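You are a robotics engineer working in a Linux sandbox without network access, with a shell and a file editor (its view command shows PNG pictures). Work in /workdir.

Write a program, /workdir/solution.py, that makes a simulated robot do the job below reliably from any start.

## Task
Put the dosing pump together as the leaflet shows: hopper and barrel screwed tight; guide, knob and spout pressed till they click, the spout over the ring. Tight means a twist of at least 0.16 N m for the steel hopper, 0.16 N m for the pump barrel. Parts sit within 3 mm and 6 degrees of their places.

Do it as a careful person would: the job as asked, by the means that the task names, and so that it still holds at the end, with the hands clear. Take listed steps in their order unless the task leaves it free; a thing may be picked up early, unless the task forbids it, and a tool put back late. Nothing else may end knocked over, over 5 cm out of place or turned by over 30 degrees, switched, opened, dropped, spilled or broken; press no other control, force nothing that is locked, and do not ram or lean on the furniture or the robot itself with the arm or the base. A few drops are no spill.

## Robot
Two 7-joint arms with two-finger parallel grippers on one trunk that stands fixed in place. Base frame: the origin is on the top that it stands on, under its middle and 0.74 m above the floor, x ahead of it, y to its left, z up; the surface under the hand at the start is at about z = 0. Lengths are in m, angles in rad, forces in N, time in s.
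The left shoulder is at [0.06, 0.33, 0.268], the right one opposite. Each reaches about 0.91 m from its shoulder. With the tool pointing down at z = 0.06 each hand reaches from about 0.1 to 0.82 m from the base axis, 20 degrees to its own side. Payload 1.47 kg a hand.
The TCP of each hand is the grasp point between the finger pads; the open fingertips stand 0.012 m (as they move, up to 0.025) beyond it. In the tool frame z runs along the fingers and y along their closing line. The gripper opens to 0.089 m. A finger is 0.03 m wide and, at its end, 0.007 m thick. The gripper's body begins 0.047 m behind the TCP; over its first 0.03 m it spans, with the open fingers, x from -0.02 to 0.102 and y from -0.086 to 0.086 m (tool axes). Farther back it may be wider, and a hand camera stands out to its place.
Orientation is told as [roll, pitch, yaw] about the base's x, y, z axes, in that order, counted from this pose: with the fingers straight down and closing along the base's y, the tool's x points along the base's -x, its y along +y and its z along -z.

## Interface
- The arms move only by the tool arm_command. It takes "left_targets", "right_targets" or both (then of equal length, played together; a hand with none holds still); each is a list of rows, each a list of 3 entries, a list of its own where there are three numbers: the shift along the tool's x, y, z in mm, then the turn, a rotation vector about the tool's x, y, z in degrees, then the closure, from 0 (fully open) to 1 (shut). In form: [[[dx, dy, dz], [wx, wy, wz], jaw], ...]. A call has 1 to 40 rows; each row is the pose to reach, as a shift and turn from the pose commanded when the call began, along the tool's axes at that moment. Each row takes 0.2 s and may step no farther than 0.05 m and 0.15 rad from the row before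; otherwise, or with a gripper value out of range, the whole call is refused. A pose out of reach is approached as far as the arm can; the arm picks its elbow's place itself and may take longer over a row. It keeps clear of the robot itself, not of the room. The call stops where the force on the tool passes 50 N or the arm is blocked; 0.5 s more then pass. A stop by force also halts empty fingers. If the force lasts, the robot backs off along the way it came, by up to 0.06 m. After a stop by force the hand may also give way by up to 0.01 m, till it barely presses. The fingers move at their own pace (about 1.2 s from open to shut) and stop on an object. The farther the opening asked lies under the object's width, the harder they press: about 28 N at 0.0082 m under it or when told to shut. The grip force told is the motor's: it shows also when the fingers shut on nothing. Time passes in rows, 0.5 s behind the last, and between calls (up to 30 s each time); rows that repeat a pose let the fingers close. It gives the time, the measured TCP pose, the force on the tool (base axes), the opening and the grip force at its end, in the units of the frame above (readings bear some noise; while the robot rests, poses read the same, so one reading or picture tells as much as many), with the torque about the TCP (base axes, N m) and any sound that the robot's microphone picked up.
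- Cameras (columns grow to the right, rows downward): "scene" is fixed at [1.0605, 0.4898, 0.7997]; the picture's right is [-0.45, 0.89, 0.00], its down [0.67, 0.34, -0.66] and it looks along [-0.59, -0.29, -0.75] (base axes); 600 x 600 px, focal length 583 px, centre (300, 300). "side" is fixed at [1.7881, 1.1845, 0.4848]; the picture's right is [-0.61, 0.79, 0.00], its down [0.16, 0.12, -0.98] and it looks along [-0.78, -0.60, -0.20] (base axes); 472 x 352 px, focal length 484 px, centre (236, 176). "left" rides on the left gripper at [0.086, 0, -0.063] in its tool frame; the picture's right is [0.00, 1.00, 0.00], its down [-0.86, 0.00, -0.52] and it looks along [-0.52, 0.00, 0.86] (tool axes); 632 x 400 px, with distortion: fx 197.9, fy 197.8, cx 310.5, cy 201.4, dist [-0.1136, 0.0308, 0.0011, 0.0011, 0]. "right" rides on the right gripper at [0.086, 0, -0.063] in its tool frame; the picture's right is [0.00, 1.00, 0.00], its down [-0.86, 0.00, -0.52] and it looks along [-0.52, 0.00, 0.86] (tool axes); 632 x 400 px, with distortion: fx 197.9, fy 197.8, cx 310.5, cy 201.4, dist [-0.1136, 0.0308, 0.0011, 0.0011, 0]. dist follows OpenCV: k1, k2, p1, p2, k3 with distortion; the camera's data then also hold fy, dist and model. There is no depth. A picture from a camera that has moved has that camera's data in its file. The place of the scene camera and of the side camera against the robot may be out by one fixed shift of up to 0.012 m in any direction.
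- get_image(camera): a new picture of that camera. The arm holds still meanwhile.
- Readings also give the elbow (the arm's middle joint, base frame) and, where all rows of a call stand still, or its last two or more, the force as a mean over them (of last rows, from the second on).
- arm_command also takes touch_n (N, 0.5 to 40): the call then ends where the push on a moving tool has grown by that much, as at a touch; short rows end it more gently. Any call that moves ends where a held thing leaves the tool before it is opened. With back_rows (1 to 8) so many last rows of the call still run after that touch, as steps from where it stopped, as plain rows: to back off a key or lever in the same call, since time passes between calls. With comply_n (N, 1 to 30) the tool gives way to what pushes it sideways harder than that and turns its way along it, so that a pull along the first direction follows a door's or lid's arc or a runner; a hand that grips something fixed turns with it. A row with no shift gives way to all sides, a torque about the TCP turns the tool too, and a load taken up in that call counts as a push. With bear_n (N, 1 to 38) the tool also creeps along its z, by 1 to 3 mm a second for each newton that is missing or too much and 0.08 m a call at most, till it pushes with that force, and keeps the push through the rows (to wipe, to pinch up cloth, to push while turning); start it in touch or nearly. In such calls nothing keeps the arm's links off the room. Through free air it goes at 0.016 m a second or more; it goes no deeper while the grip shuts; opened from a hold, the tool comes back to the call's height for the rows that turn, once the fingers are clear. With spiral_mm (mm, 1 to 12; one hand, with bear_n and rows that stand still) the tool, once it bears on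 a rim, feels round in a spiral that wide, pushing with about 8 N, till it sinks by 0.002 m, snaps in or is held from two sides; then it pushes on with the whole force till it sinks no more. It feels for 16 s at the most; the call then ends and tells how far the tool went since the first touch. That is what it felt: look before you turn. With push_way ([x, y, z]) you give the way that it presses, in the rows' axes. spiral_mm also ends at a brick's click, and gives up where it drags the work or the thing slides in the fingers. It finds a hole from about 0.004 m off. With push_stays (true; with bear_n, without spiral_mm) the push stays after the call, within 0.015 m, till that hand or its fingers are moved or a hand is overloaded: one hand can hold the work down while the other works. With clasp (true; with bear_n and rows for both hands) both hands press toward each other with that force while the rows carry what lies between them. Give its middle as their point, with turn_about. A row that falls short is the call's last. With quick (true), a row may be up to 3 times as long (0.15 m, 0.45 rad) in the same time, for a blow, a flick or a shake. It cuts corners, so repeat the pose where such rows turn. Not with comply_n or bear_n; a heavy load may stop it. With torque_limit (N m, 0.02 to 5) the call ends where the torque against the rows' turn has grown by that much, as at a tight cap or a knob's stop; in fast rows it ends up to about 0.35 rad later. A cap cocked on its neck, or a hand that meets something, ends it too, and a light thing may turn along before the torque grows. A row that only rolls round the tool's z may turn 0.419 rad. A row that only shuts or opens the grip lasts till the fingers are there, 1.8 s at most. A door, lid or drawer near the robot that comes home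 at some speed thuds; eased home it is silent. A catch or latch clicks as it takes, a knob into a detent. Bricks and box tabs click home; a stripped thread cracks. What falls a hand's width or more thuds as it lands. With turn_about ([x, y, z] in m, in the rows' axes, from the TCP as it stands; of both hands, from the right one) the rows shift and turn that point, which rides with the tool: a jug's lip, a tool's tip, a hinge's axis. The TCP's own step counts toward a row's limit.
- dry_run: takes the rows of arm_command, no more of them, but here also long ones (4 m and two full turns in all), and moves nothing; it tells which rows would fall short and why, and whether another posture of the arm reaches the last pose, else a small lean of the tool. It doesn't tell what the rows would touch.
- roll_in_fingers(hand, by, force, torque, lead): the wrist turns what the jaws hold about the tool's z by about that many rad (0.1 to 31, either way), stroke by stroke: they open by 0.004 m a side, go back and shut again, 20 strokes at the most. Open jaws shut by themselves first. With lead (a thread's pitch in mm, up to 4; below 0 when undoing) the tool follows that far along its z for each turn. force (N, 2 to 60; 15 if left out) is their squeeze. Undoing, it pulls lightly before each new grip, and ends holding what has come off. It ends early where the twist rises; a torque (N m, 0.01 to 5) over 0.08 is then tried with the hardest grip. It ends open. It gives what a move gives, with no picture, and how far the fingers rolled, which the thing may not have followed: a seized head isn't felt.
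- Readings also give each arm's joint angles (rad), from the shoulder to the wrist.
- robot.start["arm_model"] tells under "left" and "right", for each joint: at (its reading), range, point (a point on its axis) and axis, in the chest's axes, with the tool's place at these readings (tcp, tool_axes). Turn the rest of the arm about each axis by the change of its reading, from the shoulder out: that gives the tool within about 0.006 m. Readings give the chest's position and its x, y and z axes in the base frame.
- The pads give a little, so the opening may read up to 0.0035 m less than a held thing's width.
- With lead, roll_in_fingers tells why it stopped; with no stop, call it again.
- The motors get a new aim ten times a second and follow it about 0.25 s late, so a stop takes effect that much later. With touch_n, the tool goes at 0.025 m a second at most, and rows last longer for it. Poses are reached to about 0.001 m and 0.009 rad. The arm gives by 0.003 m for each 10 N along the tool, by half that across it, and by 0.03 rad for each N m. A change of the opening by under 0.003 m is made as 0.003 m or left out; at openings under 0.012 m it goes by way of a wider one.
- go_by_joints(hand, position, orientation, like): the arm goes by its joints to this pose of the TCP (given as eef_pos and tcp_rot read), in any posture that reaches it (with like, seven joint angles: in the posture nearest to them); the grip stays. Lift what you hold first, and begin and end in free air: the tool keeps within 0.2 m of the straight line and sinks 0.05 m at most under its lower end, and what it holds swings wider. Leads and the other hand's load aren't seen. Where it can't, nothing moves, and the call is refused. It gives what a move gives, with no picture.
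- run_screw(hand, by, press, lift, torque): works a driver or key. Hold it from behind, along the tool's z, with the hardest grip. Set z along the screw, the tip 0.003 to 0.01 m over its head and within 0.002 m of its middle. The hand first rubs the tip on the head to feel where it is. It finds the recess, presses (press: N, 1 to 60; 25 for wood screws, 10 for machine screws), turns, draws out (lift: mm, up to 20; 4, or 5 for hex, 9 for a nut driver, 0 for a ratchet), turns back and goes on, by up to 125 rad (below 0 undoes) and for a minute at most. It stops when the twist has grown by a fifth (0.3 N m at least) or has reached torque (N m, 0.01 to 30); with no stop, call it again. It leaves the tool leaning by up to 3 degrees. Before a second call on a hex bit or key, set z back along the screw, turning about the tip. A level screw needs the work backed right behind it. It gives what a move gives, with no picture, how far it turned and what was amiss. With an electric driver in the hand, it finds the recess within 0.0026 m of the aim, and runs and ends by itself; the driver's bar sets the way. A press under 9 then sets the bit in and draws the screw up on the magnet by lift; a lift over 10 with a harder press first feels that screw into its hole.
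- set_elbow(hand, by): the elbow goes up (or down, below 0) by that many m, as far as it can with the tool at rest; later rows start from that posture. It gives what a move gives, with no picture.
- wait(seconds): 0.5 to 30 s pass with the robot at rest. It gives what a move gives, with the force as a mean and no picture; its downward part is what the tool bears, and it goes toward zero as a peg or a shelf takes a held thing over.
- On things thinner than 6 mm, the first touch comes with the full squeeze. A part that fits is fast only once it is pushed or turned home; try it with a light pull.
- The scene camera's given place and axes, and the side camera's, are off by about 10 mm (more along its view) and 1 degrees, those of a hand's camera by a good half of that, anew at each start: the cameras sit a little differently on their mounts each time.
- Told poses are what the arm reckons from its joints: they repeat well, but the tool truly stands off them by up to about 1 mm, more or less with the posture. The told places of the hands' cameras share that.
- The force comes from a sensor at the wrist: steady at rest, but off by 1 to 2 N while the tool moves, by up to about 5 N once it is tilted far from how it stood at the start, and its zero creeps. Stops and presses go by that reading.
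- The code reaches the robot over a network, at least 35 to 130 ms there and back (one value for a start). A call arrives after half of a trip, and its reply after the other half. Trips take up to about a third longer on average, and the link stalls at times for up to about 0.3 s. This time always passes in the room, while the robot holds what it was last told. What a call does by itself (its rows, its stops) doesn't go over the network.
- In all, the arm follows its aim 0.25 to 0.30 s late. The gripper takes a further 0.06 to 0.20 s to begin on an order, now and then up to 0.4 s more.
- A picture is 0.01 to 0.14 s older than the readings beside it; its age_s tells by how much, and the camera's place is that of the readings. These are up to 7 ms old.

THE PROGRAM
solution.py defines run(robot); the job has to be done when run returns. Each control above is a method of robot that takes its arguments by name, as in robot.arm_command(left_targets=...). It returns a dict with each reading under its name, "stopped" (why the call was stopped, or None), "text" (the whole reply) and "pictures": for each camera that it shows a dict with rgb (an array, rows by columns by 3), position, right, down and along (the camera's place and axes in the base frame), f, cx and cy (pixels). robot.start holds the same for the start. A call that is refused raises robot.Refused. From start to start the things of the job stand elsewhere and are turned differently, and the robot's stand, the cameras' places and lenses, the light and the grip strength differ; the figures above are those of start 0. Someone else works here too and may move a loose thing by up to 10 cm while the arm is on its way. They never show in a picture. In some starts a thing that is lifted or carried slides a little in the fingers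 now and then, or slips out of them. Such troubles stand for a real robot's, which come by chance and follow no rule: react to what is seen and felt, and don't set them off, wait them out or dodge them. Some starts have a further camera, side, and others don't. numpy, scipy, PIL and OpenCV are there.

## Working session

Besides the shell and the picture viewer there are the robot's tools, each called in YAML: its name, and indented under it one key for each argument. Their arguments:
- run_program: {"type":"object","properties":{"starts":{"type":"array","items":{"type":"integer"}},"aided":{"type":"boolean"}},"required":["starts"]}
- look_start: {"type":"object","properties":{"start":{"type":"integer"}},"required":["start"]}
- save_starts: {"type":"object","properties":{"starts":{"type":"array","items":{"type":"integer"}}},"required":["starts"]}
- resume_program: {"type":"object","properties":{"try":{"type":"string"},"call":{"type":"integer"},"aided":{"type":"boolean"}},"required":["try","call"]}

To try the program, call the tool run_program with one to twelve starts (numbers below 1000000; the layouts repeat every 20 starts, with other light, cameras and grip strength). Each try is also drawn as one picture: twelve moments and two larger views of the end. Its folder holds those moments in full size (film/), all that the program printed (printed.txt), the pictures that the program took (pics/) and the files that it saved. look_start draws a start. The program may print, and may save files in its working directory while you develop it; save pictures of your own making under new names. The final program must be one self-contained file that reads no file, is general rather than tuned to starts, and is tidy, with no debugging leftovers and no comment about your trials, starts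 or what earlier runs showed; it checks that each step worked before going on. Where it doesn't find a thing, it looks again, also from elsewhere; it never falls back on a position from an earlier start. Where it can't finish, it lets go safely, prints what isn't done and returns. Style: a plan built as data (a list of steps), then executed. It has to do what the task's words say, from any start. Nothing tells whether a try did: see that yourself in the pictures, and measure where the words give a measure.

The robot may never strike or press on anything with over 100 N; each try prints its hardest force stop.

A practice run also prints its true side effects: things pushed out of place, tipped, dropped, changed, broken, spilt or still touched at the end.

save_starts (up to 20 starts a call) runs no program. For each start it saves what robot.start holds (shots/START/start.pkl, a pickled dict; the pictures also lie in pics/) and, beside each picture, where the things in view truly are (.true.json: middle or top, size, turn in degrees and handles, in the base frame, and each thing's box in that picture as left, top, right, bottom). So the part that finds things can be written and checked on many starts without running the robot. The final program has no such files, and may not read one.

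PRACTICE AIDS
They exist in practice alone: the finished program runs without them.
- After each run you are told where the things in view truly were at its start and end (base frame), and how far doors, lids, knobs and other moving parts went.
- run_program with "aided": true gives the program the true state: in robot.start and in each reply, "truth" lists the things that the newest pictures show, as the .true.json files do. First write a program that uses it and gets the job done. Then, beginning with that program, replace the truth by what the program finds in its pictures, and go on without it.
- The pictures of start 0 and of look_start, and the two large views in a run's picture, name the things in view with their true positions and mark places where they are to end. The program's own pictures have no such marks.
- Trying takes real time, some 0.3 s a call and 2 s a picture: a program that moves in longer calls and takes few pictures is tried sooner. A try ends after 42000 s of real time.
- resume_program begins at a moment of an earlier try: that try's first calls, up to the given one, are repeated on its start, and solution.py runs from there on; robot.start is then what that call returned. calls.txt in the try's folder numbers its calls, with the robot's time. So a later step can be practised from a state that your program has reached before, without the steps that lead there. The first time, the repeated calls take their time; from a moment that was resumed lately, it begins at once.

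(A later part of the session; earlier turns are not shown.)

```bash
cd /workdir && cat src/a_head.py src/c_arm.py
```

```text
"""Assembles the dosing pump with the left hand, guided by that hand's camera.

PLAN lists the leaflet's steps. For each one the part is found by fitting its outline to pictures, carried to its
seat, lowered by touch, screwed or pressed where the leaflet says so, and checked by sight. A step that goes wrong
is taken up again from a fresh look.
"""
from copy import copy
from dataclasses import dataclass, replace
from itertools import combinations, pairwise, product
from operator import itemgetter

import cv2
import numpy as np
from scipy.optimize import least_squares
from scipy.spatial.transform import Rotation

PI = np.pi
UP = np.array([0.0, 0.0, 1.0])

# The robot. Lengths are in m, angles in rad, forces in N.
SHOULDER = np.array([0.06, 0.33, 0.268])
TOOL_DOWN = np.diag([-1.0, 1.0, -1.0])
FULL_OPENING = 0.089
FINGER_REACH = 0.025  # how far the fingertips may stand beyond the TCP
CAMERA_PLACE = np.array([0.086, 0.0, -0.063])
RIGHT_HAND_REST = np.array([0.33, -0.40, 0.45])
HIGH_PLACE = np.array([0.45, 0.33, 0.42])  # where the left hand is free to turn over ...
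EASY_POSTURE = [0.0, -0.3, 0.0, 1.7, 0.0, 1.4, 0.0]  # ... into these joint angles

# Seeing.
MOUNT_SPREAD = np.array([0.004, 0.004, 0.008, 0.012, 0.012, 0.012])  # how far the camera may sit off its told place
SIGHT = 0.42                         # the distance up to which the camera shows a part well
GLIMPSED, SEEN, SURE, PLAIN = 0.24, 0.32, 0.42, 0.50  # shares of an outline that lie on edges of the picture
WORK_AREA = (0.12, 0.04, 0.92, 0.46)  # least x and y, greatest x and y
LEAFLET_FOOT, LEAFLET_SLOPE = 0.10, 0.7  # it keeps to y < foot - slope * z
VIEWPOINTS = [  # x, y, z, swivel of the wrist, tilt
    (0.40, 0.30, 0.27, 2.0, 0.3), (0.30, 0.22, 0.22, 0.6, 0.2), (0.44, 0.22, 0.22, 0.0, 0.3),
    (0.66, 0.27, 0.20, 0.0, 0.4), (0.66, 0.22, 0.20, -1.2, 0.3), (0.54, 0.22, 0.20, -2.6, 0.0),
    (0.52, 0.20, 0.20, -1.4, 0.0), (0.55, 0.22, 0.20, 0.0, 0.0), (0.50, 0.24, 0.20, 1.4, 0.0)]

# The pump. Seats are given in the frame of its base plate.
PUMP = "pump base"
HOPPER_SEAT = (-0.062, 0.020)
BARREL_SEAT = (0.008, 0.020)
SPOUT_SEAT = (0.066, 0.020)
NOZZLE_REST = np.array([0.0, 0.065, -0.021])  # from the spout's entry to where its nozzle stands on the pump
TRAY_FLOOR, SPOUT_HOLDER = 0.004, 0.0245  # heights at which the parts stand at first
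OVER_LOOSE_PARTS, OVER_THE_PUMP = 0.125, 0.225
RELEASE = 0.010  # how far the fingers open to come off a part
THREAD_PITCH = 0.003
TIGHT = 0.22  # N m, with a margin over the 0.16 asked for
ATTEMPTS = 6
PECKS = 32    # tries at finding the way into a seat ...
FEELERS = [(0.0009 * (i + j % 2 / 2), 0.0008 * j)  # ... on this honeycomb, along the pads and across them
           for i in range(-7, 8) for j in range(-4, 5)]
TILTS = np.arange(-0.55, 1.21, 0.05)  # at which the hand can work near the table


@dataclass(frozen=True)
class Grip:
    """A way to put the fingers on a part."""
    width: float          # between the fingers
    opening: float        # of the fingers on their way in
    pad: float            # height over the part's foot at which the pads meet it
    depth: float = 0.0    # distance of that point from the fingertips
    tilt: float = 0.0     # of the hand, when the part is upright
    facing: float = None  # the hand's yaw against a part that isn't round or that lies on its side
    aside: float = 0.0    # how far off the pads' middle the part sits, away from the camera
    rest: float = 0.0     # the lean at which the hand sets the part down

    def may_swivel(self, place):
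        return self.facing is None or place.lean > 3

    def pose(self, place, yaw):
        """The hand's pose on a part at a place, at or near a yaw."""
        if not self.may_swivel(place):
            yaw += wrap(place.yaw + self.facing - yaw)
        tilt = self.tilt + place.lean * np.sin(self.facing or 0.0)
        pad = np.array([-self.aside, 0, fingertip(self.width) - self.depth])
        return Pose.putting(pad, place.world(self.pad * UP), yaw, tilt)

    def tilted(self, tilt, aside=0.0, facing=None):
        """With the hand at a tilt, and so much higher that the fingertips' lower corners keep off a flange."""
        rise = 0.013 * abs(np.sin(tilt)) - aside * np.sin(tilt)
        return replace(self, tilt=tilt, aside=aside, facing=facing, pad=self.pad + rise)

    def from_above(self, more_tilts=()):
        return [self] + [self.tilted(tilt, 0.008) for tilt in (0.25, 0.4, 0.55, *more_tilts)]

    def from_behind(self, tilts, skews=(0.0,)):
        """With the hand leaning away from the spout's tube, its camera on either side."""
        return [self.tilted(side * tilt, facing=side * PI / 2 - skew)
                for side in (1, -1) for tilt in tilts for skew in skews]


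@dataclass(frozen=True)
class Step:
    """One panel of the leaflet: a part, where it goes, how to hold it and how it is fixed."""
    part: str
    seat: tuple
    entry: float           # height of the part's foot where it first meets its seat
    loose: float           # ... where it comes to rest
    home: float            # ... once it is fixed
    grips: list            # to carry it by
    screwed: bool = False
    presses: list = ()     # the grips that press it till it clicks
    slack: float = 0.0     # allowance for a slide in the fingers, where the camera can't measure that
    gauged: bool = False   # whether a longer slide is measured by touch
    heft: float = np.inf   # a greater load means that its holder comes along

    @property
    def width(self):
        return self.grips[0].width

    @property
    def is_round(self):
        return self.grips[0].facing is None


PLAN = [
    Step("inlet valve", HOPPER_SEAT, 0.090, 0.078, 0.078, Grip(0.013, 0.035, 0.018, 0.0075).from_above((-0.2, -0.35)),
         slack=0.006, gauged=True),
    Step("steel hopper", HOPPER_SEAT, 0.106, 0.084, 0.078, Grip(0.059, 0.089, 0.078, 0.012).from_above(), screwed=True),
    Step("hopper lid", HOPPER_SEAT, 0.176, 0.1695, 0.1695, Grip(0.018, 0.044, 0.0185, 0.006).from_above()),
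    Step("pump barrel", BARREL_SEAT, 0.090, 0.084, 0.078, Grip(0.0316, 0.055, 0.067, 0.009).from_above(), screwed=True),
    Step("pump piston", BARREL_SEAT, 0.153, 0.078, 0.078, Grip(0.010, 0.035, 0.092, 0.012).from_above(), slack=0.024),
    Step("rod guide", BARREL_SEAT, 0.182, 0.146, 0.145, Grip(0.039, 0.060, 0.008, 0.006).from_above(),
         presses=[Grip(0.017, 0.017, 0.021)]),
    Step("piston knob", BARREL_SEAT, 0.182, 0.175, 0.174, Grip(0.030, 0.052, 0.018, 0.014).from_above(),
         presses=[Grip(0.0, 0.0, 0.030)]),
    Step("filling spout", SPOUT_SEAT, 0.078, 0.065, 0.064,
         Grip(0.019, 0.040, 0.0202, 0.003).from_behind((0.46, 0.54, 0.62, 0.7), (0.0, 0.15, 0.3)),
         presses=Grip(0.0064, 0.016, 0.0340).from_behind((0.52, 0.58)), slack=0.003, heft=1.6),
]


class Trouble(Exception):
    """A move or a check went wrong; the step may be tried again."""


def wrap(angle):
    return (angle + PI) % (2 * PI) - PI


def turn(*vector):
    return Rotation.from_rotvec(vector).as_matrix()


def level(angle):
    return np.array([np.cos(angle), np.sin(angle), 0.0])


def at_height(point, z):
    return np.array([point[0], point[1], z])


@dataclass(frozen=True)
class Place:
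    """Where a thing is: the middle of its foot, and its axes."""
    foot: np.ndarray
    axes: np.ndarray

    @property
    def yaw(self):
        return np.arctan2(self.axes[1, 0], self.axes[0, 0])

    @property
    def lean(self):
        return np.arctan2(np.hypot(*self.axes[:2, 2]), self.axes[2, 2])

    @property
    def is_lying(self):
        return np.sin(self.lean) > 0.5

    @property
    def surroundings(self):
        return *self.foot[:2] - 0.12, *self.foot[:2] + 0.12

    def world(self, points):
        return self.foot + points @ self.axes.T

    def local(self, points):
        return (points - self.foot) @ self.axes

    def moved(self, x=0.0, y=0.0, yaw=0.0, z=0.0, lean=0.0):
        return Place(self.foot + [x, y, z], turn(0, 0, yaw) @ self.axes @ turn(-lean, 0, 0))


def standing(foot, yaw=0.0, lean=0.0):
    return Place(np.array(foot, float), np.eye(3)).moved(yaw=yaw, lean=lean)


# The arm

def azimuth(point):
    return np.arctan2(point[1] - SHOULDER[1], point[0] - SHOULDER[0])


def easy_yaw(point):
    """The yaw at which the wrist is in the middle of its range, the camera facing outward."""
    return azimuth(point) - PI


def fingertip(width):
    """How far the fingertips stand beyond the TCP at this opening."""
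    return np.sqrt(0.055 ** 2 - (width / 2 - 0.009) ** 2) - 0.030


@dataclass(frozen=True)
class Pose:
    """A pose of the TCP. A tilt leans the wrist away from the camera's side."""
    place: np.ndarray
    yaw: float
    tilt: float

    @property
    def axes(self):
        return turn(0, 0, self.yaw) @ turn(0, self.tilt, 0) @ TOOL_DOWN

    @staticmethod
    def putting(tool_point, target, yaw, tilt):
        """The pose that brings a point of the tool frame to the target."""
        return Pose(target - Pose(target, yaw, tilt).axes @ tool_point, yaw, tilt)

    def shifted(self, shift):
        return Pose(self.place + shift, self.yaw, self.tilt)

    def way_to(self, goal, stride, swing):
        count = int(max(1, np.ceil(np.linalg.norm(goal.place - self.place) / stride),
                        np.ceil(np.hypot(goal.yaw - self.yaw, goal.tilt - self.tilt) / swing)))
        return [Pose(self.place + (goal.place - self.place) * s, self.yaw + (goal.yaw - self.yaw) * s,
                     self.tilt + (goal.tilt - self.tilt) * s) for s in np.arange(1, count + 1) / count]

    @property
    def leeway(self):
        """How far the pose lies within the arm's reach."""
        along = self.axes[:, 2]
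        to_shoulder = SHOULDER - (self.place - 0.247 * along)
        depth = to_shoulder @ along
        span = np.hypot(depth, np.linalg.norm(to_shoulder - depth * along) - 0.076)
        return min(span - 0.16, 0.646 - span, PI + 0.1 - abs(self.yaw - easy_yaw(self.place)))

    def raised(self, z):
        """The highest pose straight above, up to a height, that the arm reaches."""
        rises = np.arange(z - self.place[2], 0.0, -0.005)
        return next((pose for pose in (self.shifted(rise * UP) for rise in rises) if pose.leeway > 0.002), self)

    def drawn_in(self):
        """The nearest pose on the level line through the shoulder that the arm reaches with ease."""
        outward = level(azimuth(self.place))
        shifts = sorted(np.arange(-0.2, 0.15, 0.005), key=abs)
        return next((pose for pose in (self.shifted(s * outward) for s in shifts) if pose.leeway > 0.017), self)

    def outline(self, opening):
        """Points on the outside of the gripper, its camera and the wrist."""
        tip, half = fingertip(opening), opening / 2
        corners = [(0.015, half + 0.007, tip), (0.015, half + 0.012, tip - 0.030), (0.016, half + 0.030, tip - 0.048),
                   (0.016, half + 0.038, tip - 0.060), (0.025, 0.060, -0.075), (0.040, 0.050, -0.110),
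                   (0.045, 0.040, -0.155), (0.050, 0.040, -0.200), (0.050, 0.040, -0.245), (0.050, 0.040, -0.290)]
        points = [(sx * x, sy * y, z) for x, y, z in corners for sx in (-1, 0, 1) for sy in (-1, 1)]
        points += [(x, y, -0.047) for x in (0.065, 0.085, 0.105) for y in (-0.024, 0.0, 0.024)]
        return self.place + np.array(points) @ self.axes.T


class Arm:
    """Drives one arm by absolute poses and keeps its latest readings."""

    def __init__(self, robot, side, reading):
        self.robot, self.side, self.reading = robot, side, reading
        self.jaw = self.jaw_for(self.width)
        self.snapped = False  # set when a catch is heard
        self.aim = Pose(self.place, self.read("joint angles")[6] + easy_yaw(self.place) if side == "left" else 0.0, 0.0)
        self.resume()

    def read(self, name):
        return np.array(self.reading[f"{self.side}_{name}"])

    @property
    def place(self):
        return self.read("eef_pos")

    @property
    def axes(self):
        return Rotation.from_euler("xyz", self.read("tcp_rot")).as_matrix() @ TOOL_DOWN

    @property
    def force(self):
        return self.read("contact_force")

    @property
    def twist(self):
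        return float(self.read("wrist_torque")[2])

    @property
    def width(self):
        return float(self.read("grip_width"))

    @property
    def is_gripping(self):
        return self.jaw == 1

    @property
    def is_wrist_flipped(self):
        *_, roll, bend, _ = self.read("joint angles")
        return bend < 0 or abs(roll) > 2

    @staticmethod
    def jaw_for(opening):
        return float(np.clip(1 - opening / FULL_OPENING, 0, 1))

    def resume(self):
        """Takes the measured pose for the commanded one."""
        _, tilt, yaw = self.read("tcp_rot")
        self.aim = Pose(self.place, self.aim.yaw + wrap(yaw - self.aim.yaw), tilt)
        self.aim_axes = self.axes

    def rows(self, poses):
        into_tool, rows, last = self.aim_axes.T, [], np.zeros(3)
        for pose in poses:
            short = Rotation.from_matrix(into_tool @ pose.axes).as_rotvec(degrees=True)
            long = short * (1 - 360 / max(np.linalg.norm(short), 1e-9))
            last = long if np.linalg.norm(long - last) < np.linalg.norm(short - last) - 90 else short
            rows.append([(1000 * into_tool @ (pose.place - self.aim.place)).tolist(), last.tolist(), self.jaw])
        return rows

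    def call(self, control, **arguments):
        try:
            self.reading = control(**arguments)
        except self.robot.Refused as refusal:
            raise Trouble(f"a move was refused ({refusal})") from refusal
        self.snapped |= "snap" in self.reading["text"].partition("heard:")[2]

    def command(self, rows, **options):
        self.call(self.robot.arm_command, **{f"{self.side}_targets": rows}, **options)

    def raise_elbow(self):
        """Swings the elbow up, away from the trunk, while the tool stays where it is."""
        self.call(self.robot.set_elbow, hand=self.side, by=0.3)
        self.resume()

    def park(self, place):
        """Goes up as far as it gets, then aside to a place; by the joints if it must."""
        self.go(replace(self.aim, place=at_height(self.place, place[2])))
        if not self.go(Pose(place, 0.0, 0.0)):
            self.call(self.robot.go_by_joints, hand=self.side, position=place.tolist(), orientation=[0.0, 0.0, 0.0])

    def unwind(self):
        """Goes by the joints into the easy posture."""
        self.call(self.robot.go_by_joints, hand=self.side, position=HIGH_PLACE.tolist(), orientation=[0.0, 0.0, PI],
                  like=EASY_POSTURE)
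        self.aim = Pose(HIGH_PLACE, easy_yaw(HIGH_PLACE), 0.0)
        self.resume()

    def picture(self):
        return self.robot.get_image(camera=self.side)["pictures"][self.side]

    def fingers(self):
        """The corners of the fingers' links."""
        tip, half = fingertip(self.width), self.width / 2
        links = ([(half, tip), (half + 0.007, tip), (half + 0.012, tip - 0.03), (half, tip - 0.035)],
                 [(half, tip - 0.03), (half + 0.013, tip - 0.025), (half + 0.038, tip - 0.04),
                  (half + 0.045, tip - 0.06), (0.07, -0.05), (half, -0.05)],
                 [(0, -0.04), (0.09, -0.04), (0, -0.06), (0.09, -0.06)])
        return [self.place + np.array([(x, side * y, z) for y, z in link for x in (-0.015, 0.015)]) @ self.axes.T
                for link in links for side in (-1, 1)]

    def way(self, goals, stride, swing):
        poses = [self.aim]
        for goal in goals:
            poses += poses[-1].way_to(goal, stride, swing)
        return poses[1:]

    def go(self, *goals, stride=0.04, swing=0.13, dwell=0, **options):
        """Moves through the goals; tells whether it got to the last one."""
        poses = self.way(goals, stride, swing)
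        poses += poses[-1:] * dwell
        while poses:
            batch, poses = poses[:22], poses[22:]
            self.command(self.rows(batch), **options)
            self.aim, self.aim_axes = batch[-1], batch[-1].axes
            off = np.linalg.norm(self.place - self.aim.place) + 0.1 * np.linalg.norm(self.axes - self.aim_axes)
            if self.reading["stopped"] or off > 0.012:
                self.resume()
                return False
        return True

    def must_go(self, *goals, **options):
        if not self.go(*goals, **options):
            raise Trouble(f"the arm stopped short ({self.reading['stopped'] or 'out of reach'})")

    def can_go(self, *goals):
        try:
            reply = self.robot.dry_run(**{f"{self.side}_targets": self.rows(self.way(goals, 0.5, 1.0))})
        except self.robot.Refused:
            return False
        return "every row is in reach" in reply["text"]

    def bring(self, tool_point, target, yaw, tilt, within=0.0005):
        """Sets a point of the tool frame on the target, correcting by the readings."""
        goal = Pose.putting(tool_point, target, yaw, tilt)
        self.must_go(goal, dwell=1)
        for _ in range(4):
            miss = target - (self.place + self.axes @ tool_point)
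            if np.linalg.norm(miss * [1, 1, 0.5]) < within and np.linalg.norm(self.axes - goal.axes) < 0.012:
                break
            self.resume()
            self.must_go(goal, dwell=1)

    def set_opening(self, opening):
        self.jaw = self.jaw_for(opening)
        self.command([[[0, 0, 0], [0, 0, 0], self.jaw]])

    def push_down(self, force):
        down = (self.axes.T @ -UP).tolist()
        self.command([[[0, 0, 0], [0, 0, 0], self.jaw]] * 6, bear_n=force, comply_n=2, push_way=down)
        self.resume()

    def push_on(self, **options):
        """Aims 6 mm deeper than the arm does now."""
        self.command([[(self.axes.T @ UP * -depth).tolist(), [0, 0, 0], self.jaw] for depth in (2, 4, 6)], **options)
        self.resume()

    def relax(self):
        """Ends a push: after a stop by touch the arm holds the pose that it is in."""
        if not self.reading["stopped"]:
            self.push_on(touch_n=2)
```

```bash
cd /workdir && cat src/d_task.py
```

```text
# The job

@dataclass(frozen=True)
class Hold:
    """How a part sits in the fingers."""
    gripped: np.ndarray  # its foot in the tool frame, as it was gripped
    grip: Grip           # with the tilt at which the part is upright
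    slide: float = 0.0   # how far it has slid down since

    @property
    def up(self):
        return Pose(UP, 0.0, self.grip.tilt).axes[2]

    @property
    def foot(self):
        return self.gripped - self.slide * self.up

    @property
    def hang(self):
        return -self.foot @ self.up


def next_feeler(cells, gaps):
    """The cell, an untried one first, nearest to those where a part sank deepest; gaps: how high it stayed in each."""
    weights = np.exp((min(gaps.values()) - np.array(list(gaps.values()))) / 0.0004)
    middle = weights @ np.array(list(gaps)) / weights.sum()
    return min(cells, key=lambda cell: (cell in gaps, np.linalg.norm((cell - middle) * [0.6, 1])))


class Assembly:
    """Carries out the steps of the plan."""

    def __init__(self, arm):
        self.arm, self.eyes = arm, Eyes(arm)
        self.things = {name: Thing(shape, [standing(TRAY_FLOOR * UP)]) for name, shape in LOOSE_SHAPES.items()}
        self.things["filling spout"] = Thing(LOOSE_SHAPES["filling spout"], [standing(SPOUT_HOLDER * UP)], COLLAR)
        self.things[PUMP] = Thing(BASE, [standing(np.zeros(3))], BOSS, (*BARREL_SEAT, 0.0))
        self.places = {}
        self.first_places, self.first_views = {}, []  # from before the work began
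        self.surveys = 0
        self.step = None
        self.hold = None      # of the step's part, while it is carried
        self.seated = False   # whether that part is in its seat
        self.felt = False     # ... was felt going in there
        self.fixed = False    # ... and is screwed tight or clicked home
        self.bad_yaws = []    # yaws at which the hand did not get hold of it

    # Where things are

    def look(self):
        """A view, and the same with the carried part blanked out."""
        view = self.eyes.look()
        return view, view.without(SHAPES[self.step.part].solids(self.carried()) if self.hold else [], self.eyes.mount)

    def survey(self, area=WORK_AREA):
        """Looks over the work area, each time from other sides, and finds whatever is not in the hand."""
        self.straighten_wrist()
        views = []
        for x, y, z, swivel, tilt in VIEWPOINTS:
            place = np.array([x, y, max(z, self.things[PUMP].shape.top + self.hang() + 0.02)])
            pose = Pose(place, easy_yaw(place) + swivel * (-1) ** self.surveys, tilt).drawn_in()
            self.arm.must_go(*([pose] if views else self.route(self.arm.aim, pose)))
            views.append(self.look()[1])
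        if not self.surveys:
            self.get_bearings(views)
        for name in self.things:
            if name != self.step.part or not self.surveys:
                self.locate(name, WORK_AREA, views)
        if self.surveys and not self.hold and not self.seated:
            self.locate_lost(self.step.part, area, views)
        self.surveys += 1

    def get_bearings(self, views):
        """Finds the camera's mount and all things together."""
        self.eyes.mount = mount_from_features(views)
        for _ in range(2):
            self.places = {name: self.eyes.find(thing, WORK_AREA, views)[0] for name, thing in self.things.items()}
            self.eyes.calibrate([(thing.shape, self.places[name]) for name, thing in self.things.items()], views)
        self.first_places, self.first_views = dict(self.places), views

    def locate(self, name, area, views):
        """Updates the place of a thing, or forgets it where the views don't show the thing."""
        thing, place, share = self.things[name], self.places.pop(name, None), 0.0
        if place:
            place, share = self.eyes.follow(thing.shape, place, [view.without_glare() for view in views])
        if share < SURE:
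            elsewhere, share_there = self.eyes.find(thing, area, views, self.posts(but=name))
            if share_there > max(share + 0.05, SEEN if len(views) > 1 else PLAIN):
                place, share = elsewhere, share_there
        if share > GLIMPSED:
            self.places[name] = place

    def locate_lost(self, name, area, views):
        """Looks for the step's part in its seat first, then wherever else it may have got to."""
        if PUMP in self.places:
            shape, seat = self.seated_shape(self.step.loose), self.seat(self.step.loose)
            self.seated = self.eyes.rise(shape, seat, in_sight(views, seat), (0.0,))[1] > SEEN
        if self.seated:
            return
        if name in BODIES:
            self.locate_fallen(name, area, views)
        else:
            self.locate(name, area, views)

    def locate_fallen(self, name, area, views):
        """Looks for a part that may have fallen, in each of the ways in which it comes to rest."""
        body, posts = BODIES[name], self.posts(but=name)
        guises = [(Thing(SHAPES[name], body.stances(0.0, 1)), 1.0)]
        for lean in body.rests[:-1]:  # upside down it has the same outline, and the hollow of its foot shows faintly
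            count, odds = (1, 1.12) if lean == PI else (int(24 + 500 * body.shape.top), 1.0)
            guises.append((Thing(body.shape, body.stances(lean, count)), odds))
        best = SEEN
        self.places.pop(name, None)
        for thing, odds in guises:
            place, share = self.eyes.find(thing, area, views, posts[posts[:, 2] > 0.015], self.settle)
            if share * odds > best:
                best, self.things[name], self.places[name] = share * odds, thing, place

    def settle(self, shape, place, views):
        """Like Eyes.settle; edges that were there before the work began count less for a lying part."""
        place, share = self.eyes.settle(shape, place, views)
        if place.is_lying:
            share -= 0.5 * self.eyes.fit(shape, [place], in_sight(self.first_views, place))[1]
        return place, share

    def posts(self, but):
        """The upright cylinders that enclose all things but one."""
        posts = [self.things[name].shape.posts(place) for name, place in self.places.items() if name != but]
        return np.vstack([np.zeros((0, 4)), *posts])

    def place_of(self, name):
        if name not in self.places:
            self.survey()
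        if name not in self.places:
            raise Trouble(f"the {name} is nowhere to be seen")
        return self.places[name]

    def spot(self, name, views):
        """Updates the place of a thing from near; tells how far that is from where it was thought to be."""
        before = self.places[name]
        self.locate(name, before.surroundings, views[-1:])
        if name not in self.places:
            raise Trouble(f"the {name} is not where it was")
        if len(views) > 1 and np.linalg.norm(self.places[name].foot - before.foot) < 0.004:
            self.places[name] = self.eyes.follow(self.things[name].shape, before, views)[0]
        after = self.places[name]
        return np.linalg.norm(after.foot - before.foot) + 0.05 * np.linalg.norm(after.axes - before.axes)

    def seat(self, z):
        """The place of the step's part on the pump, at a height."""
        base = self.place_of(PUMP)
        return Place(base.world(np.array([*self.step.seat, z])), base.axes)

    def seated_shape(self, z):
        """The step's part at a height in its seat, with the pump around it."""
        return SHAPES[self.step.part].beside(self.things[PUMP].shape.shifted((*-np.array(self.step.seat), -z)))

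    def carried(self):
        """The place of the part in the hand."""
        arm, grip = self.arm, self.hold.grip
        return Place(arm.place + arm.axes @ self.hold.foot, arm.axes @ Pose(UP, grip.facing or 0.0, grip.tilt).axes.T)

    def held_width(self):
        return self.hold.grip.width if self.hold else self.step.width

    def hang(self):
        return max(self.hold.hang, FINGER_REACH) if self.hold else FINGER_REACH

    # Choosing poses

    def clearance(self, points):
        """The room between some points and everything but the step's part."""
        posts = self.posts(but=self.step.part)
        beside = np.linalg.norm(points[:, None, :2] - posts[:, :2], axis=2) - posts[:, 3]
        off_leaflet = points[:, 1] + LEAFLET_SLOPE * points[:, 2] - LEAFLET_FOOT
        return np.maximum(beside, points[:, 2:] - posts[:, 2]).min(initial=off_leaflet.min())

    def grip_poses(self, grip, place, liked_yaw=None):
        """The poses with room to spare for a grip on the part at a place, each with its cost; the best one first."""
        middle = easy_yaw(place.foot)
        liked_yaw = middle if liked_yaw is None else liked_yaw
        swivels = np.append(np.linspace(-2.8, 2.8, 29), np.clip(wrap(liked_yaw - middle), -2.8, 2.8))
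        found = []
        for swivel in swivels if grip.may_swivel(place) else (-PI, PI):
            pose = grip.pose(place, middle + swivel)
            room = self.clearance(pose.outline(grip.opening))
            leeway = min(pose.leeway, pose.shifted((0.06 if self.step.is_round else 0.03) * UP).leeway)
            if room > 0.002 and leeway > 0:
                strain = 100 * max(0, 0.018 - room) + 60 * max(0, 0.012 - leeway)
                found.append((strain + 0.3 * abs(wrap(pose.yaw - liked_yaw)) + abs(grip.tilt), pose))
        return sorted(found, key=itemgetter(0))

    def least_cost(self, grips, places):
        """The cost of the best of some grips on the part at the best of some places."""
        costs = [cost for grip, place in product(grips, places) for cost, _ in self.grip_poses(grip, place)]
        return min(costs, default=np.inf)

    def free_places(self, lean):
        """Where the part can be set down at a lean, on the floor of the tray that valve and hopper came from."""
        body = BODIES[self.step.part]
        one, other = (self.first_places[name].foot[:2] for name in ("inlet valve", "steel hopper"))
        spots = [one + (other - one) * part for part in (0.1, 0.3, 0.5, 0.7)]
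        places = [stance.moved(*spot) for spot, stance in product(spots, body.stances(lean, 24))]
        return [place for place in places if self.clearance(np.vstack(body.shape.solids(place))) > 0.006]

    def turning_grips(self, lean):
        """The grips that turn a fallen part on to its next rest, each with the cost of setting it down there."""
        body = BODIES[self.step.part]
        rest = body.next_rest(lean)
        places = self.free_places(rest)
        costs = {grip: self.least_cost([grip], places) for grip in body.grips(lean, rest, TILTS)}
        return {grip: cost for grip, cost in costs.items() if cost < np.inf}

    def seat_poses(self, grip):
        seat = self.seat(self.step.loose)
        narrow = replace(grip, opening=min(grip.opening, grip.width + RELEASE))
        return self.grip_poses(narrow, seat, seat.yaw - PI if self.step.seat == BARREL_SEAT else None)

    def best_in_reach(self, options, onward=lambda choice, pose: []):
        """Of options (cost, choice, pose), the choice and pose of the cheapest that the arm gets to, and on from."""
        for _, choice, pose in sorted(options, key=itemgetter(0))[:24]:
            if self.arm.can_go(*self.route(self.arm.aim, pose), *onward(choice, pose)):
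                return choice, pose
        raise Trouble("the hand has no room or no reach for it")

    def is_hidden(self, place, pose):
        """Whether something stands between the part at a place and the camera, just over a pose."""
        camera = pose.place + 0.04 * UP + pose.axes @ CAMERA_PLACE
        return self.clearance(np.linspace(camera, place.world(SHAPES[self.step.part].top / 2 * UP), 30)) < 0.003

    def choose_grip(self):
        """A grip for the loose part that also serves where the part goes next, and the pose for it."""
        step = self.step
        at_seat = {grip: self.seat_poses(grip) for grip in step.grips}
        place = self.place_of(step.part)
        if place.lean < 0.6:
            further_costs = {grip: poses[0][0] for grip, poses in at_seat.items() if poses}
        else:
            body = BODIES[step.part]
            shifting_grips = body.grips(place.lean, body.nearest_rest(place.lean), (-0.4, 0.0, 0.4, 0.8))
            further_costs = dict.fromkeys(shifting_grips, 4.0) | self.turning_grips(place.lean)

        def drawbacks(pose):
            return self.is_hidden(place, pose) + sum(abs(np.sin(pose.yaw - bad)) < 0.5 for bad in self.bad_yaws)

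        options = [(cost + further + 3 * drawbacks(pose), grip, pose)
                   for grip, further in further_costs.items() for cost, pose in self.grip_poses(grip, place)]
        if step.is_round:
            return self.best_in_reach(options)
        return self.best_in_reach(options, lambda grip, pose: self.route(pose, at_seat[grip][0][1], 0.05))

    def choose_seat_grip(self, grips):
        """The best of some grips for the part in its seat, and the pose for it."""
        return self.best_in_reach([(cost, grip, pose) for grip in grips for cost, pose in self.seat_poses(grip)])

    def choose_stroke(self, place, opening):
        """The longest stroke that the hand has room for around a part: its least and its greatest yaw."""
        yaws = easy_yaw(place) + np.arange(-2.8, 2.81, 0.1)
        free = [self.clearance(Pose(place, yaw, 0.0).outline(opening)) > 0.007 for yaw in yaws]
        strokes = [(yaws[i], yaws[j]) for i in range(len(yaws)) for j in range(i + 3, min(i + 17, len(yaws)))
                   if all(free[i:j + 1])]
        if not strokes:
            raise Trouble("there is no room to turn it")
        return max(strokes, key=lambda stroke: stroke[1] - stroke[0] - 0.05 * abs(np.mean(stroke) - self.arm.aim.yaw))

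    # Moving about

    def route(self, start, goal, hang=None):
        """From one pose to another over everything; hang is how far the load reaches under the TCP."""
        hang = hang or self.hang()

        def ascent(pose):
            reach = np.clip(np.linalg.norm((pose.place - SHOULDER)[:2]), 0.27, 0.66)
            high = at_height(SHOULDER + reach * level(azimuth(pose.place)), max(pose.place[2], OVER_THE_PUMP + hang))
            tilt = pose.tilt if self.step.is_round else 0.0
            return [pose.raised(OVER_LOOSE_PARTS + hang), Pose(high, pose.yaw, tilt).drawn_in()]

        return ascent(start) + ascent(goal)[::-1] + [goal]

    def travel(self, goal):
        self.arm.must_go(*self.route(self.arm.aim, goal))

    def straighten_wrist(self):
        """A steep tilt can leave the wrist bent the other way, where it has too little range."""
        arm = self.arm
        if arm.is_wrist_flipped:
            arm.go(*self.route(arm.aim, replace(arm.aim, place=HIGH_PLACE)))
            if arm.place[2] < HIGH_PLACE[2] - 0.06:
                raise Trouble("the hand does not get high enough to turn over")
            arm.unwind()

    def go_to_lookout(self, yaw, tilt=0.0):
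        """Takes the camera over the seat, high above the pump."""
< truncated lines 294-342 >
....aim.shifted(-0.03 * UP), touch_n=6):
            arm.must_go(arm.aim.shifted(0.001 * UP))
        if arm.place[2] - pose.place[2] < grip.depth / 2 + 0.001:
            arm.set_opening(0)
        if not -0.004 < arm.width - grip.width < 0.006:
            self.bad_yaws.append(pose.yaw)
            del self.places[part]
            raise Trouble("the fingers did not get hold of it")
        foot = arm.axes.T @ (self.places[part].foot - arm.place)
        foot[1] = pose.axes[:, 1] @ (self.places[part].foot - pose.place)  # the fingers have centred it
        self.hold = Hold(foot, replace(grip, tilt=grip.tilt + arm.read("tcp_rot")[1] - pose.tilt))
        arm.must_go(arm.aim.shifted(0.03 * UP), stride=0.002, dwell=3)
        if unloaded - arm.force[2] > self.step.heft:
            arm.go(arm.aim.shifted(-0.03 * UP), stride=0.002, touch_n=5)
            self.let_go()
            raise Trouble("it is stuck in its holder")

    def set_down(self, places, next_grips=()):
        """Sets the carried part down at the one of some places that suits the hand best, now and for a next grip."""
        arm = self.arm
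        place, pose = self.best_in_reach([(cost + min(5, self.least_cost(next_grips, [place])), place, pose)
                                          for place in places for cost, pose in self.grip_poses(self.hold.grip, place)])
        self.travel(Pose.putting(self.hold.foot, place.foot + 0.02 * UP, pose.yaw, pose.tilt))
        self.check_hold()
        arm.go(arm.aim.shifted(-0.03 * UP), stride=0.002, touch_n=3)
        self.let_go()
        self.places.pop(self.step.part, None)
        return place

    def fetch(self):
        """Gets the part into the hand. A fallen one is laid where the hand can turn it, and set on its foot."""
        for _ in range(5):
            if not self.hold:
                self.pick()
            if self.places[self.step.part].lean < 0.6:
                return
            rest = self.hold.grip.rest
            place = self.set_down(self.free_places(rest), self.turning_grips(rest) if rest else self.step.grips)
            self.survey(place.surroundings)
        raise Trouble("it does not stay on its foot")

    def check_hold(self):
        if self.arm.width < self.held_width() / 2:
            raise Trouble("it slipped out of the fingers")

    def watch(self):
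        """Measures how far the carried part has slid, and gives a view of what is around it."""
        self.check_hold()
        view, around = self.look()
        if not self.step.slack:
            unslid = self.carried().moved(z=self.hold.slide)
            rise, share = self.eyes.rise(SHAPES[self.step.part], unslid, [view], np.arange(-0.012, 0.001, 0.002))
            if share > SEEN:
                self.hold = replace(self.hold, slide=-rise if rise < -0.0012 else 0.0)
        return around

    def over_seat(self, z, yaw, aside=(0.0, 0.0)):
        """What puts the carried part over its seat at a height, as Pose.putting takes it."""
        seat, grip = self.seat(z), self.hold.grip
        yaw = grip.pose(seat, yaw).yaw
        return self.hold.foot, seat.foot + turn(0, 0, yaw) @ [*aside, 0.0], yaw, grip.tilt

    def carry(self):
        """Brings the part to just over its seat; gives the views of the pump that it went by."""
        arm, entry = self.arm, self.step.entry + min(self.step.slack, 0.012)
        for _ in range(3):
            yaw = self.choose_seat_grip([self.hold.grip])[1].yaw
            self.go_to_lookout(yaw, self.hold.grip.tilt)
            views = [self.watch()]
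            if self.spot(PUMP, views) > 0.01:
                continue
            self.travel(Pose.putting(*self.over_seat(entry + 0.012, yaw)))
            views.append(self.watch())
            if self.spot(PUMP, views) < 0.005:
                arm.bring(*self.over_seat(entry + 0.005, yaw))
                return views
        raise Trouble("the pump does not stay in one place")

    def sink(self):
        """Lowers the carried part until it touches, slowly at first; tells how far over its seat it is then."""
        arm, step = self.arm, self.step
        for most, stride in ((0.014 + step.slack / 2, 0.0007), (0.1, 0.002)):
            drop = min(most, self.carried().foot[2] - step.loose + 0.003)
            if drop < stride or not arm.go(arm.aim.shifted(-drop * UP), stride=stride, touch_n=3):
                break
        self.check_hold()
        return self.carried().foot[2] - step.loose

    def ease_in(self):
        """Pushes a part that binds in its seat, giving way to the side; tells how far over its seat it is then."""
        self.arm.push_down(8)
        self.arm.relax()
        self.check_hold()
        return self.carried().foot[2] - self.step.loose

    def gauge(self):
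        """Measures how far the carried part has slid, by setting its foot on the rim of the seat."""
        arm, step = self.arm, self.step
        arm.must_go(arm.aim.shifted((step.entry - step.loose + 0.004) * UP))
        arm.bring(*self.over_seat(self.carried().foot[2], arm.aim.yaw, (0.008, 0.0)), within=0.001)
        self.hold = replace(self.hold, slide=self.hold.slide + self.sink() + step.loose - step.entry)

    def swing_upright(self):
        """Stands the spout's nozzle on the pump, which swings the spout back if it has sagged in the fingers."""
        arm, grip, seat = self.arm, self.hold.grip, self.seat(self.step.entry)
        high = replace(arm.aim, place=arm.aim.place + (seat.foot[2] + 0.01 - self.carried().foot[2]) * UP)
        low = Pose.putting(self.hold.foot, seat.world(NOZZLE_REST), grip.pose(seat, high.yaw).yaw, grip.tilt)
        over = replace(low, place=at_height(low.place, high.place[2]))
        arm.must_go(high)
        if self.clearance(low.outline(grip.width)) > 0 and arm.can_go(over, low):
            arm.must_go(over)
            arm.go(low, stride=0.003, dwell=1, touch_n=10)
            arm.must_go(over, high)

    def lower(self, views):
        """Lowers the part into its seat. Where it lands on a rim, looks again and tries a little to the side."""
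        arm, step = self.arm, self.step
        cells = [cell for cell in FEELERS if np.hypot(*cell) < 0.0022 or not step.is_round]
        cell, gaps = (0.0, 0.0), {}
        for count in range(PECKS):
            gap = self.sink()
            if not step.is_round and step.slack + 0.002 < gap < step.entry - step.loose - 0.004:
                gap = self.ease_in()
            if gap > step.slack + 0.002 and count % 4 == 0:
                self.spot(PUMP, [*views, self.watch()])
                gap = self.carried().foot[2] - step.loose
            if gap <= step.slack + 0.002:
                self.seated = self.felt = True
                return
            gaps = {tried: high for tried, high in gaps.items() if high < gap + 0.004} | {cell: gap}
            cell = next_feeler(cells, gaps)
            if count in (3, 11) and step.gauged:
                self.gauge()
            if count in (3, 11) and not step.is_round:
                self.swing_upright()
                cell, gaps = (0.0, 0.0), {}
            arm.must_go(arm.aim.shifted(0.004 * UP))
            arm.bring(*self.over_seat(self.carried().foot[2], arm.aim.yaw, cell))
        raise Trouble("it does not go into its seat")

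    # Fixing it there

    def inspect(self, z):
        """Checks by sight that the part stands in its seat at a height; tells where it is."""
        arm, step = self.arm, self.step
        part = self.seated_shape(z)
        above = max(self.things[PUMP].shape.top, z + SHAPES[step.part].top) + 0.055
        for yaw in arm.aim.yaw - np.array([0.0, 0.8, 1.6]) * np.copysign(1, arm.aim.yaw - easy_yaw(arm.place)):
            if not step.is_round:
                self.go_to_lookout(yaw)
            elif yaw != arm.aim.yaw or abs(arm.aim.tilt) > 0.3 or not self.is_over_seat():
                self.travel(Pose(self.seat(above).foot, yaw, 0.0).drawn_in())  # the camera's slant shows heights
            view = self.eyes.look()
            self.spot(PUMP, [view.without(SHAPES[step.part].solids(self.seat(z)), self.eyes.mount)])
            rise = swing = 0.0
            if step.is_round:
                rise, share = self.eyes.rise(part, self.seat(z), [view], np.arange(-0.006, 0.013, 0.002))
            else:
                swing, share = self.eyes.swing(part, self.seat(z), [view])
            is_seen = share > (GLIMPSED if self.felt else SEEN) and rise > step.home - z - 0.004
            if is_seen and rise < min(0.003 + step.slack / 4, 0.006) and abs(swing) < np.radians(5 if self.fixed else 20):
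                return self.seat(z).moved(z=min(rise, 0.0), yaw=swing)
        if not self.fixed:
            self.seated = self.felt = False
            self.places.pop(step.part, None)
            if is_seen:
                self.places[step.part] = self.seat(z).moved(z=rise, yaw=swing)
        raise Trouble("it is not seen sitting in its seat")

    def screw(self):
        """Turns the part down its thread, stroke by stroke, until it is tight."""
        arm, step = self.arm, self.step
        place = self.inspect(step.loose)
        grip = self.go_over_seat(step.grips[:1]).pose(place, 0.0).place
        lowest = grip - (place.foot[2] - step.home) * UP
        opening = step.width + RELEASE
        low, high = self.choose_stroke(lowest, opening)
        arm.must_go(replace(arm.aim, place=at_height(arm.aim.place, grip[2] + 0.05)), Pose(grip + 0.05 * UP, high, 0.0))
        arm.set_opening(opening)
        arm.bring(np.zeros(3), grip + 0.03 * UP, high, 0.0, 0.001)
        arm.must_go(arm.aim.shifted(-0.03 * UP), touch_n=6)
        for _ in range(int(7 * PI / (high - low)) + 3):
            arm.bring(np.zeros(3), grip, high, 0.0, 0.001)
            idle = arm.twist
            arm.set_opening(0)
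            self.check_hold()
            sink = (high - low) / (2 * PI) * THREAD_PITCH
            if not arm.go(Pose(arm.aim.place - sink * UP, low, 0.0), torque_limit=0.08) and self.tighten(low, idle):
                self.fixed = True
                return self.let_go()
            grip = at_height(grip, max(lowest[2], grip[2] - (high - arm.aim.yaw) / (2 * PI) * THREAD_PITCH))
            arm.set_opening(opening)
        raise Trouble("it does not come tight")

    def tighten(self, low, idle):
        """Turns on in small steps, reading the twist at rest; tells whether that came to be tight."""
        arm, twists = self.arm, [0.0]
        while arm.aim.yaw > low - 0.05 and len(twists) < 30 and (len(twists) < 6 or max(twists[-3:]) > 0.06):
            arm.must_go(Pose(arm.aim.place, arm.aim.yaw - 0.035, 0.0), dwell=2)
            twists.append(arm.twist - idle)
            if min(twists[-2:]) >= TIGHT or twists[-1] >= 1.5 * TIGHT:
                return True
        return False

    def press(self):
        """Sets the fingertips on the part, turns it the right way and presses ever harder till it snaps home."""
        arm, step = self.arm, self.step
        place = self.inspect(step.loose)
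        grip = self.go_over_seat(step.presses)
        pose = grip.pose(replace(place, foot=self.seat(step.loose).foot), arm.aim.yaw)
        arm.set_opening(grip.opening)
        arm.bring(np.zeros(3), pose.place + 0.02 * UP, pose.yaw, pose.tilt)
        arm.go(arm.aim.shifted(-0.02 * UP), stride=0.002, touch_n=4)
        if not step.is_round:
            arm.set_opening(0)
            if abs(arm.width - grip.width) > 0.003:
                raise Trouble("the fingers did not get hold of it")
            arm.must_go(grip.pose(self.seat(step.loose), pose.yaw), swing=0.05, dwell=1)
        if arm.go(arm.aim.shifted(-0.012 * UP), stride=0.002, touch_n=4):
            raise Trouble("the fingertips did not meet it")
        for force in (10, 18, 25, 31, 38, 38):
            if not arm.snapped:
                arm.push_down(force)
        if not arm.snapped:
            arm.push_on()
        self.fixed = arm.snapped
        arm.relax()
        if not self.fixed:
            raise Trouble("it does not click")
        self.let_go()
        arm.set_opening(step.grips[0].opening)

    # Whole steps

    def attempt(self):
        """Does whatever is left of the step, and checks the outcome."""
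        step = self.step
        if not self.seated and step.part not in self.places:
            self.survey()
        if not self.seated:
            self.fetch()
            self.lower(self.carry())
            self.let_go()
        if step.screwed and not self.fixed:
            self.screw()
        if step.presses and not self.fixed:
            self.press()
        self.inspect(step.home)

    def recover(self):
        """Gets the hand clear after a trouble, with the part if it still holds that."""
        arm, step = self.arm, self.step
        if self.hold and arm.width > self.held_width() / 2:
            arm.go(arm.aim.shifted(max(0.01, step.entry + 0.015 - self.carried().foot[2]) * UP), stride=0.02)
            return
        if step.part in self.places and (self.hold or self.places[step.part].foot[2] < step.loose - 0.01):
            del self.places[step.part]
        self.let_go()

    def do(self, step):
        self.step, self.hold, self.bad_yaws = step, None, []
        self.seated = self.felt = self.fixed = self.arm.snapped = False
        for attempts_left in reversed(range(ATTEMPTS)):
            try:
                self.attempt()
                break
            except Trouble as trouble:
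                print(f"{step.part}: {trouble}")
                self.recover()
                if not attempts_left:
                    raise
        self.add_to_pump(step)

    def add_to_pump(self, step):
        del self.things[step.part]
        self.places.pop(step.part, None)
        pump = self.things[PUMP]
        self.things[PUMP] = replace(pump, shape=pump.shape + SHAPES[step.part].shifted((*step.seat, step.home)))
        if step.part == "hopper lid":
            self.things[PUMP] = replace(self.things[PUMP], mark=SHAPES[step.part], marked_at=(*step.seat, step.home))

    def withdraw(self):
        """Sets a part that is still held back where it stood, and takes the hand clear of the pump."""
        arm = self.arm
        if self.hold:
            self.set_down([self.places[self.step.part]])
        arm.go(replace(arm.aim, place=at_height(arm.aim.place, max(arm.aim.place[2], OVER_THE_PUMP + 0.06))).drawn_in())


def run(robot):
    right = Arm(robot, "right", robot.start)
    job = None
    to_do = list(PLAN)
    try:
        right.park(RIGHT_HAND_REST)
        job = Assembly(Arm(robot, "left", right.reading))
        while to_do:
            job.do(to_do[0])
            print(f"{to_do.pop(0).part}: done")
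    except Trouble as trouble:
        print(f"Not done: {', '.join(step.part for step in to_do)} ({trouble})")
    try:
        if job:
            job.withdraw()
    except Trouble as trouble:
        print(f"The hand is not clear of the work ({trouble})")
```

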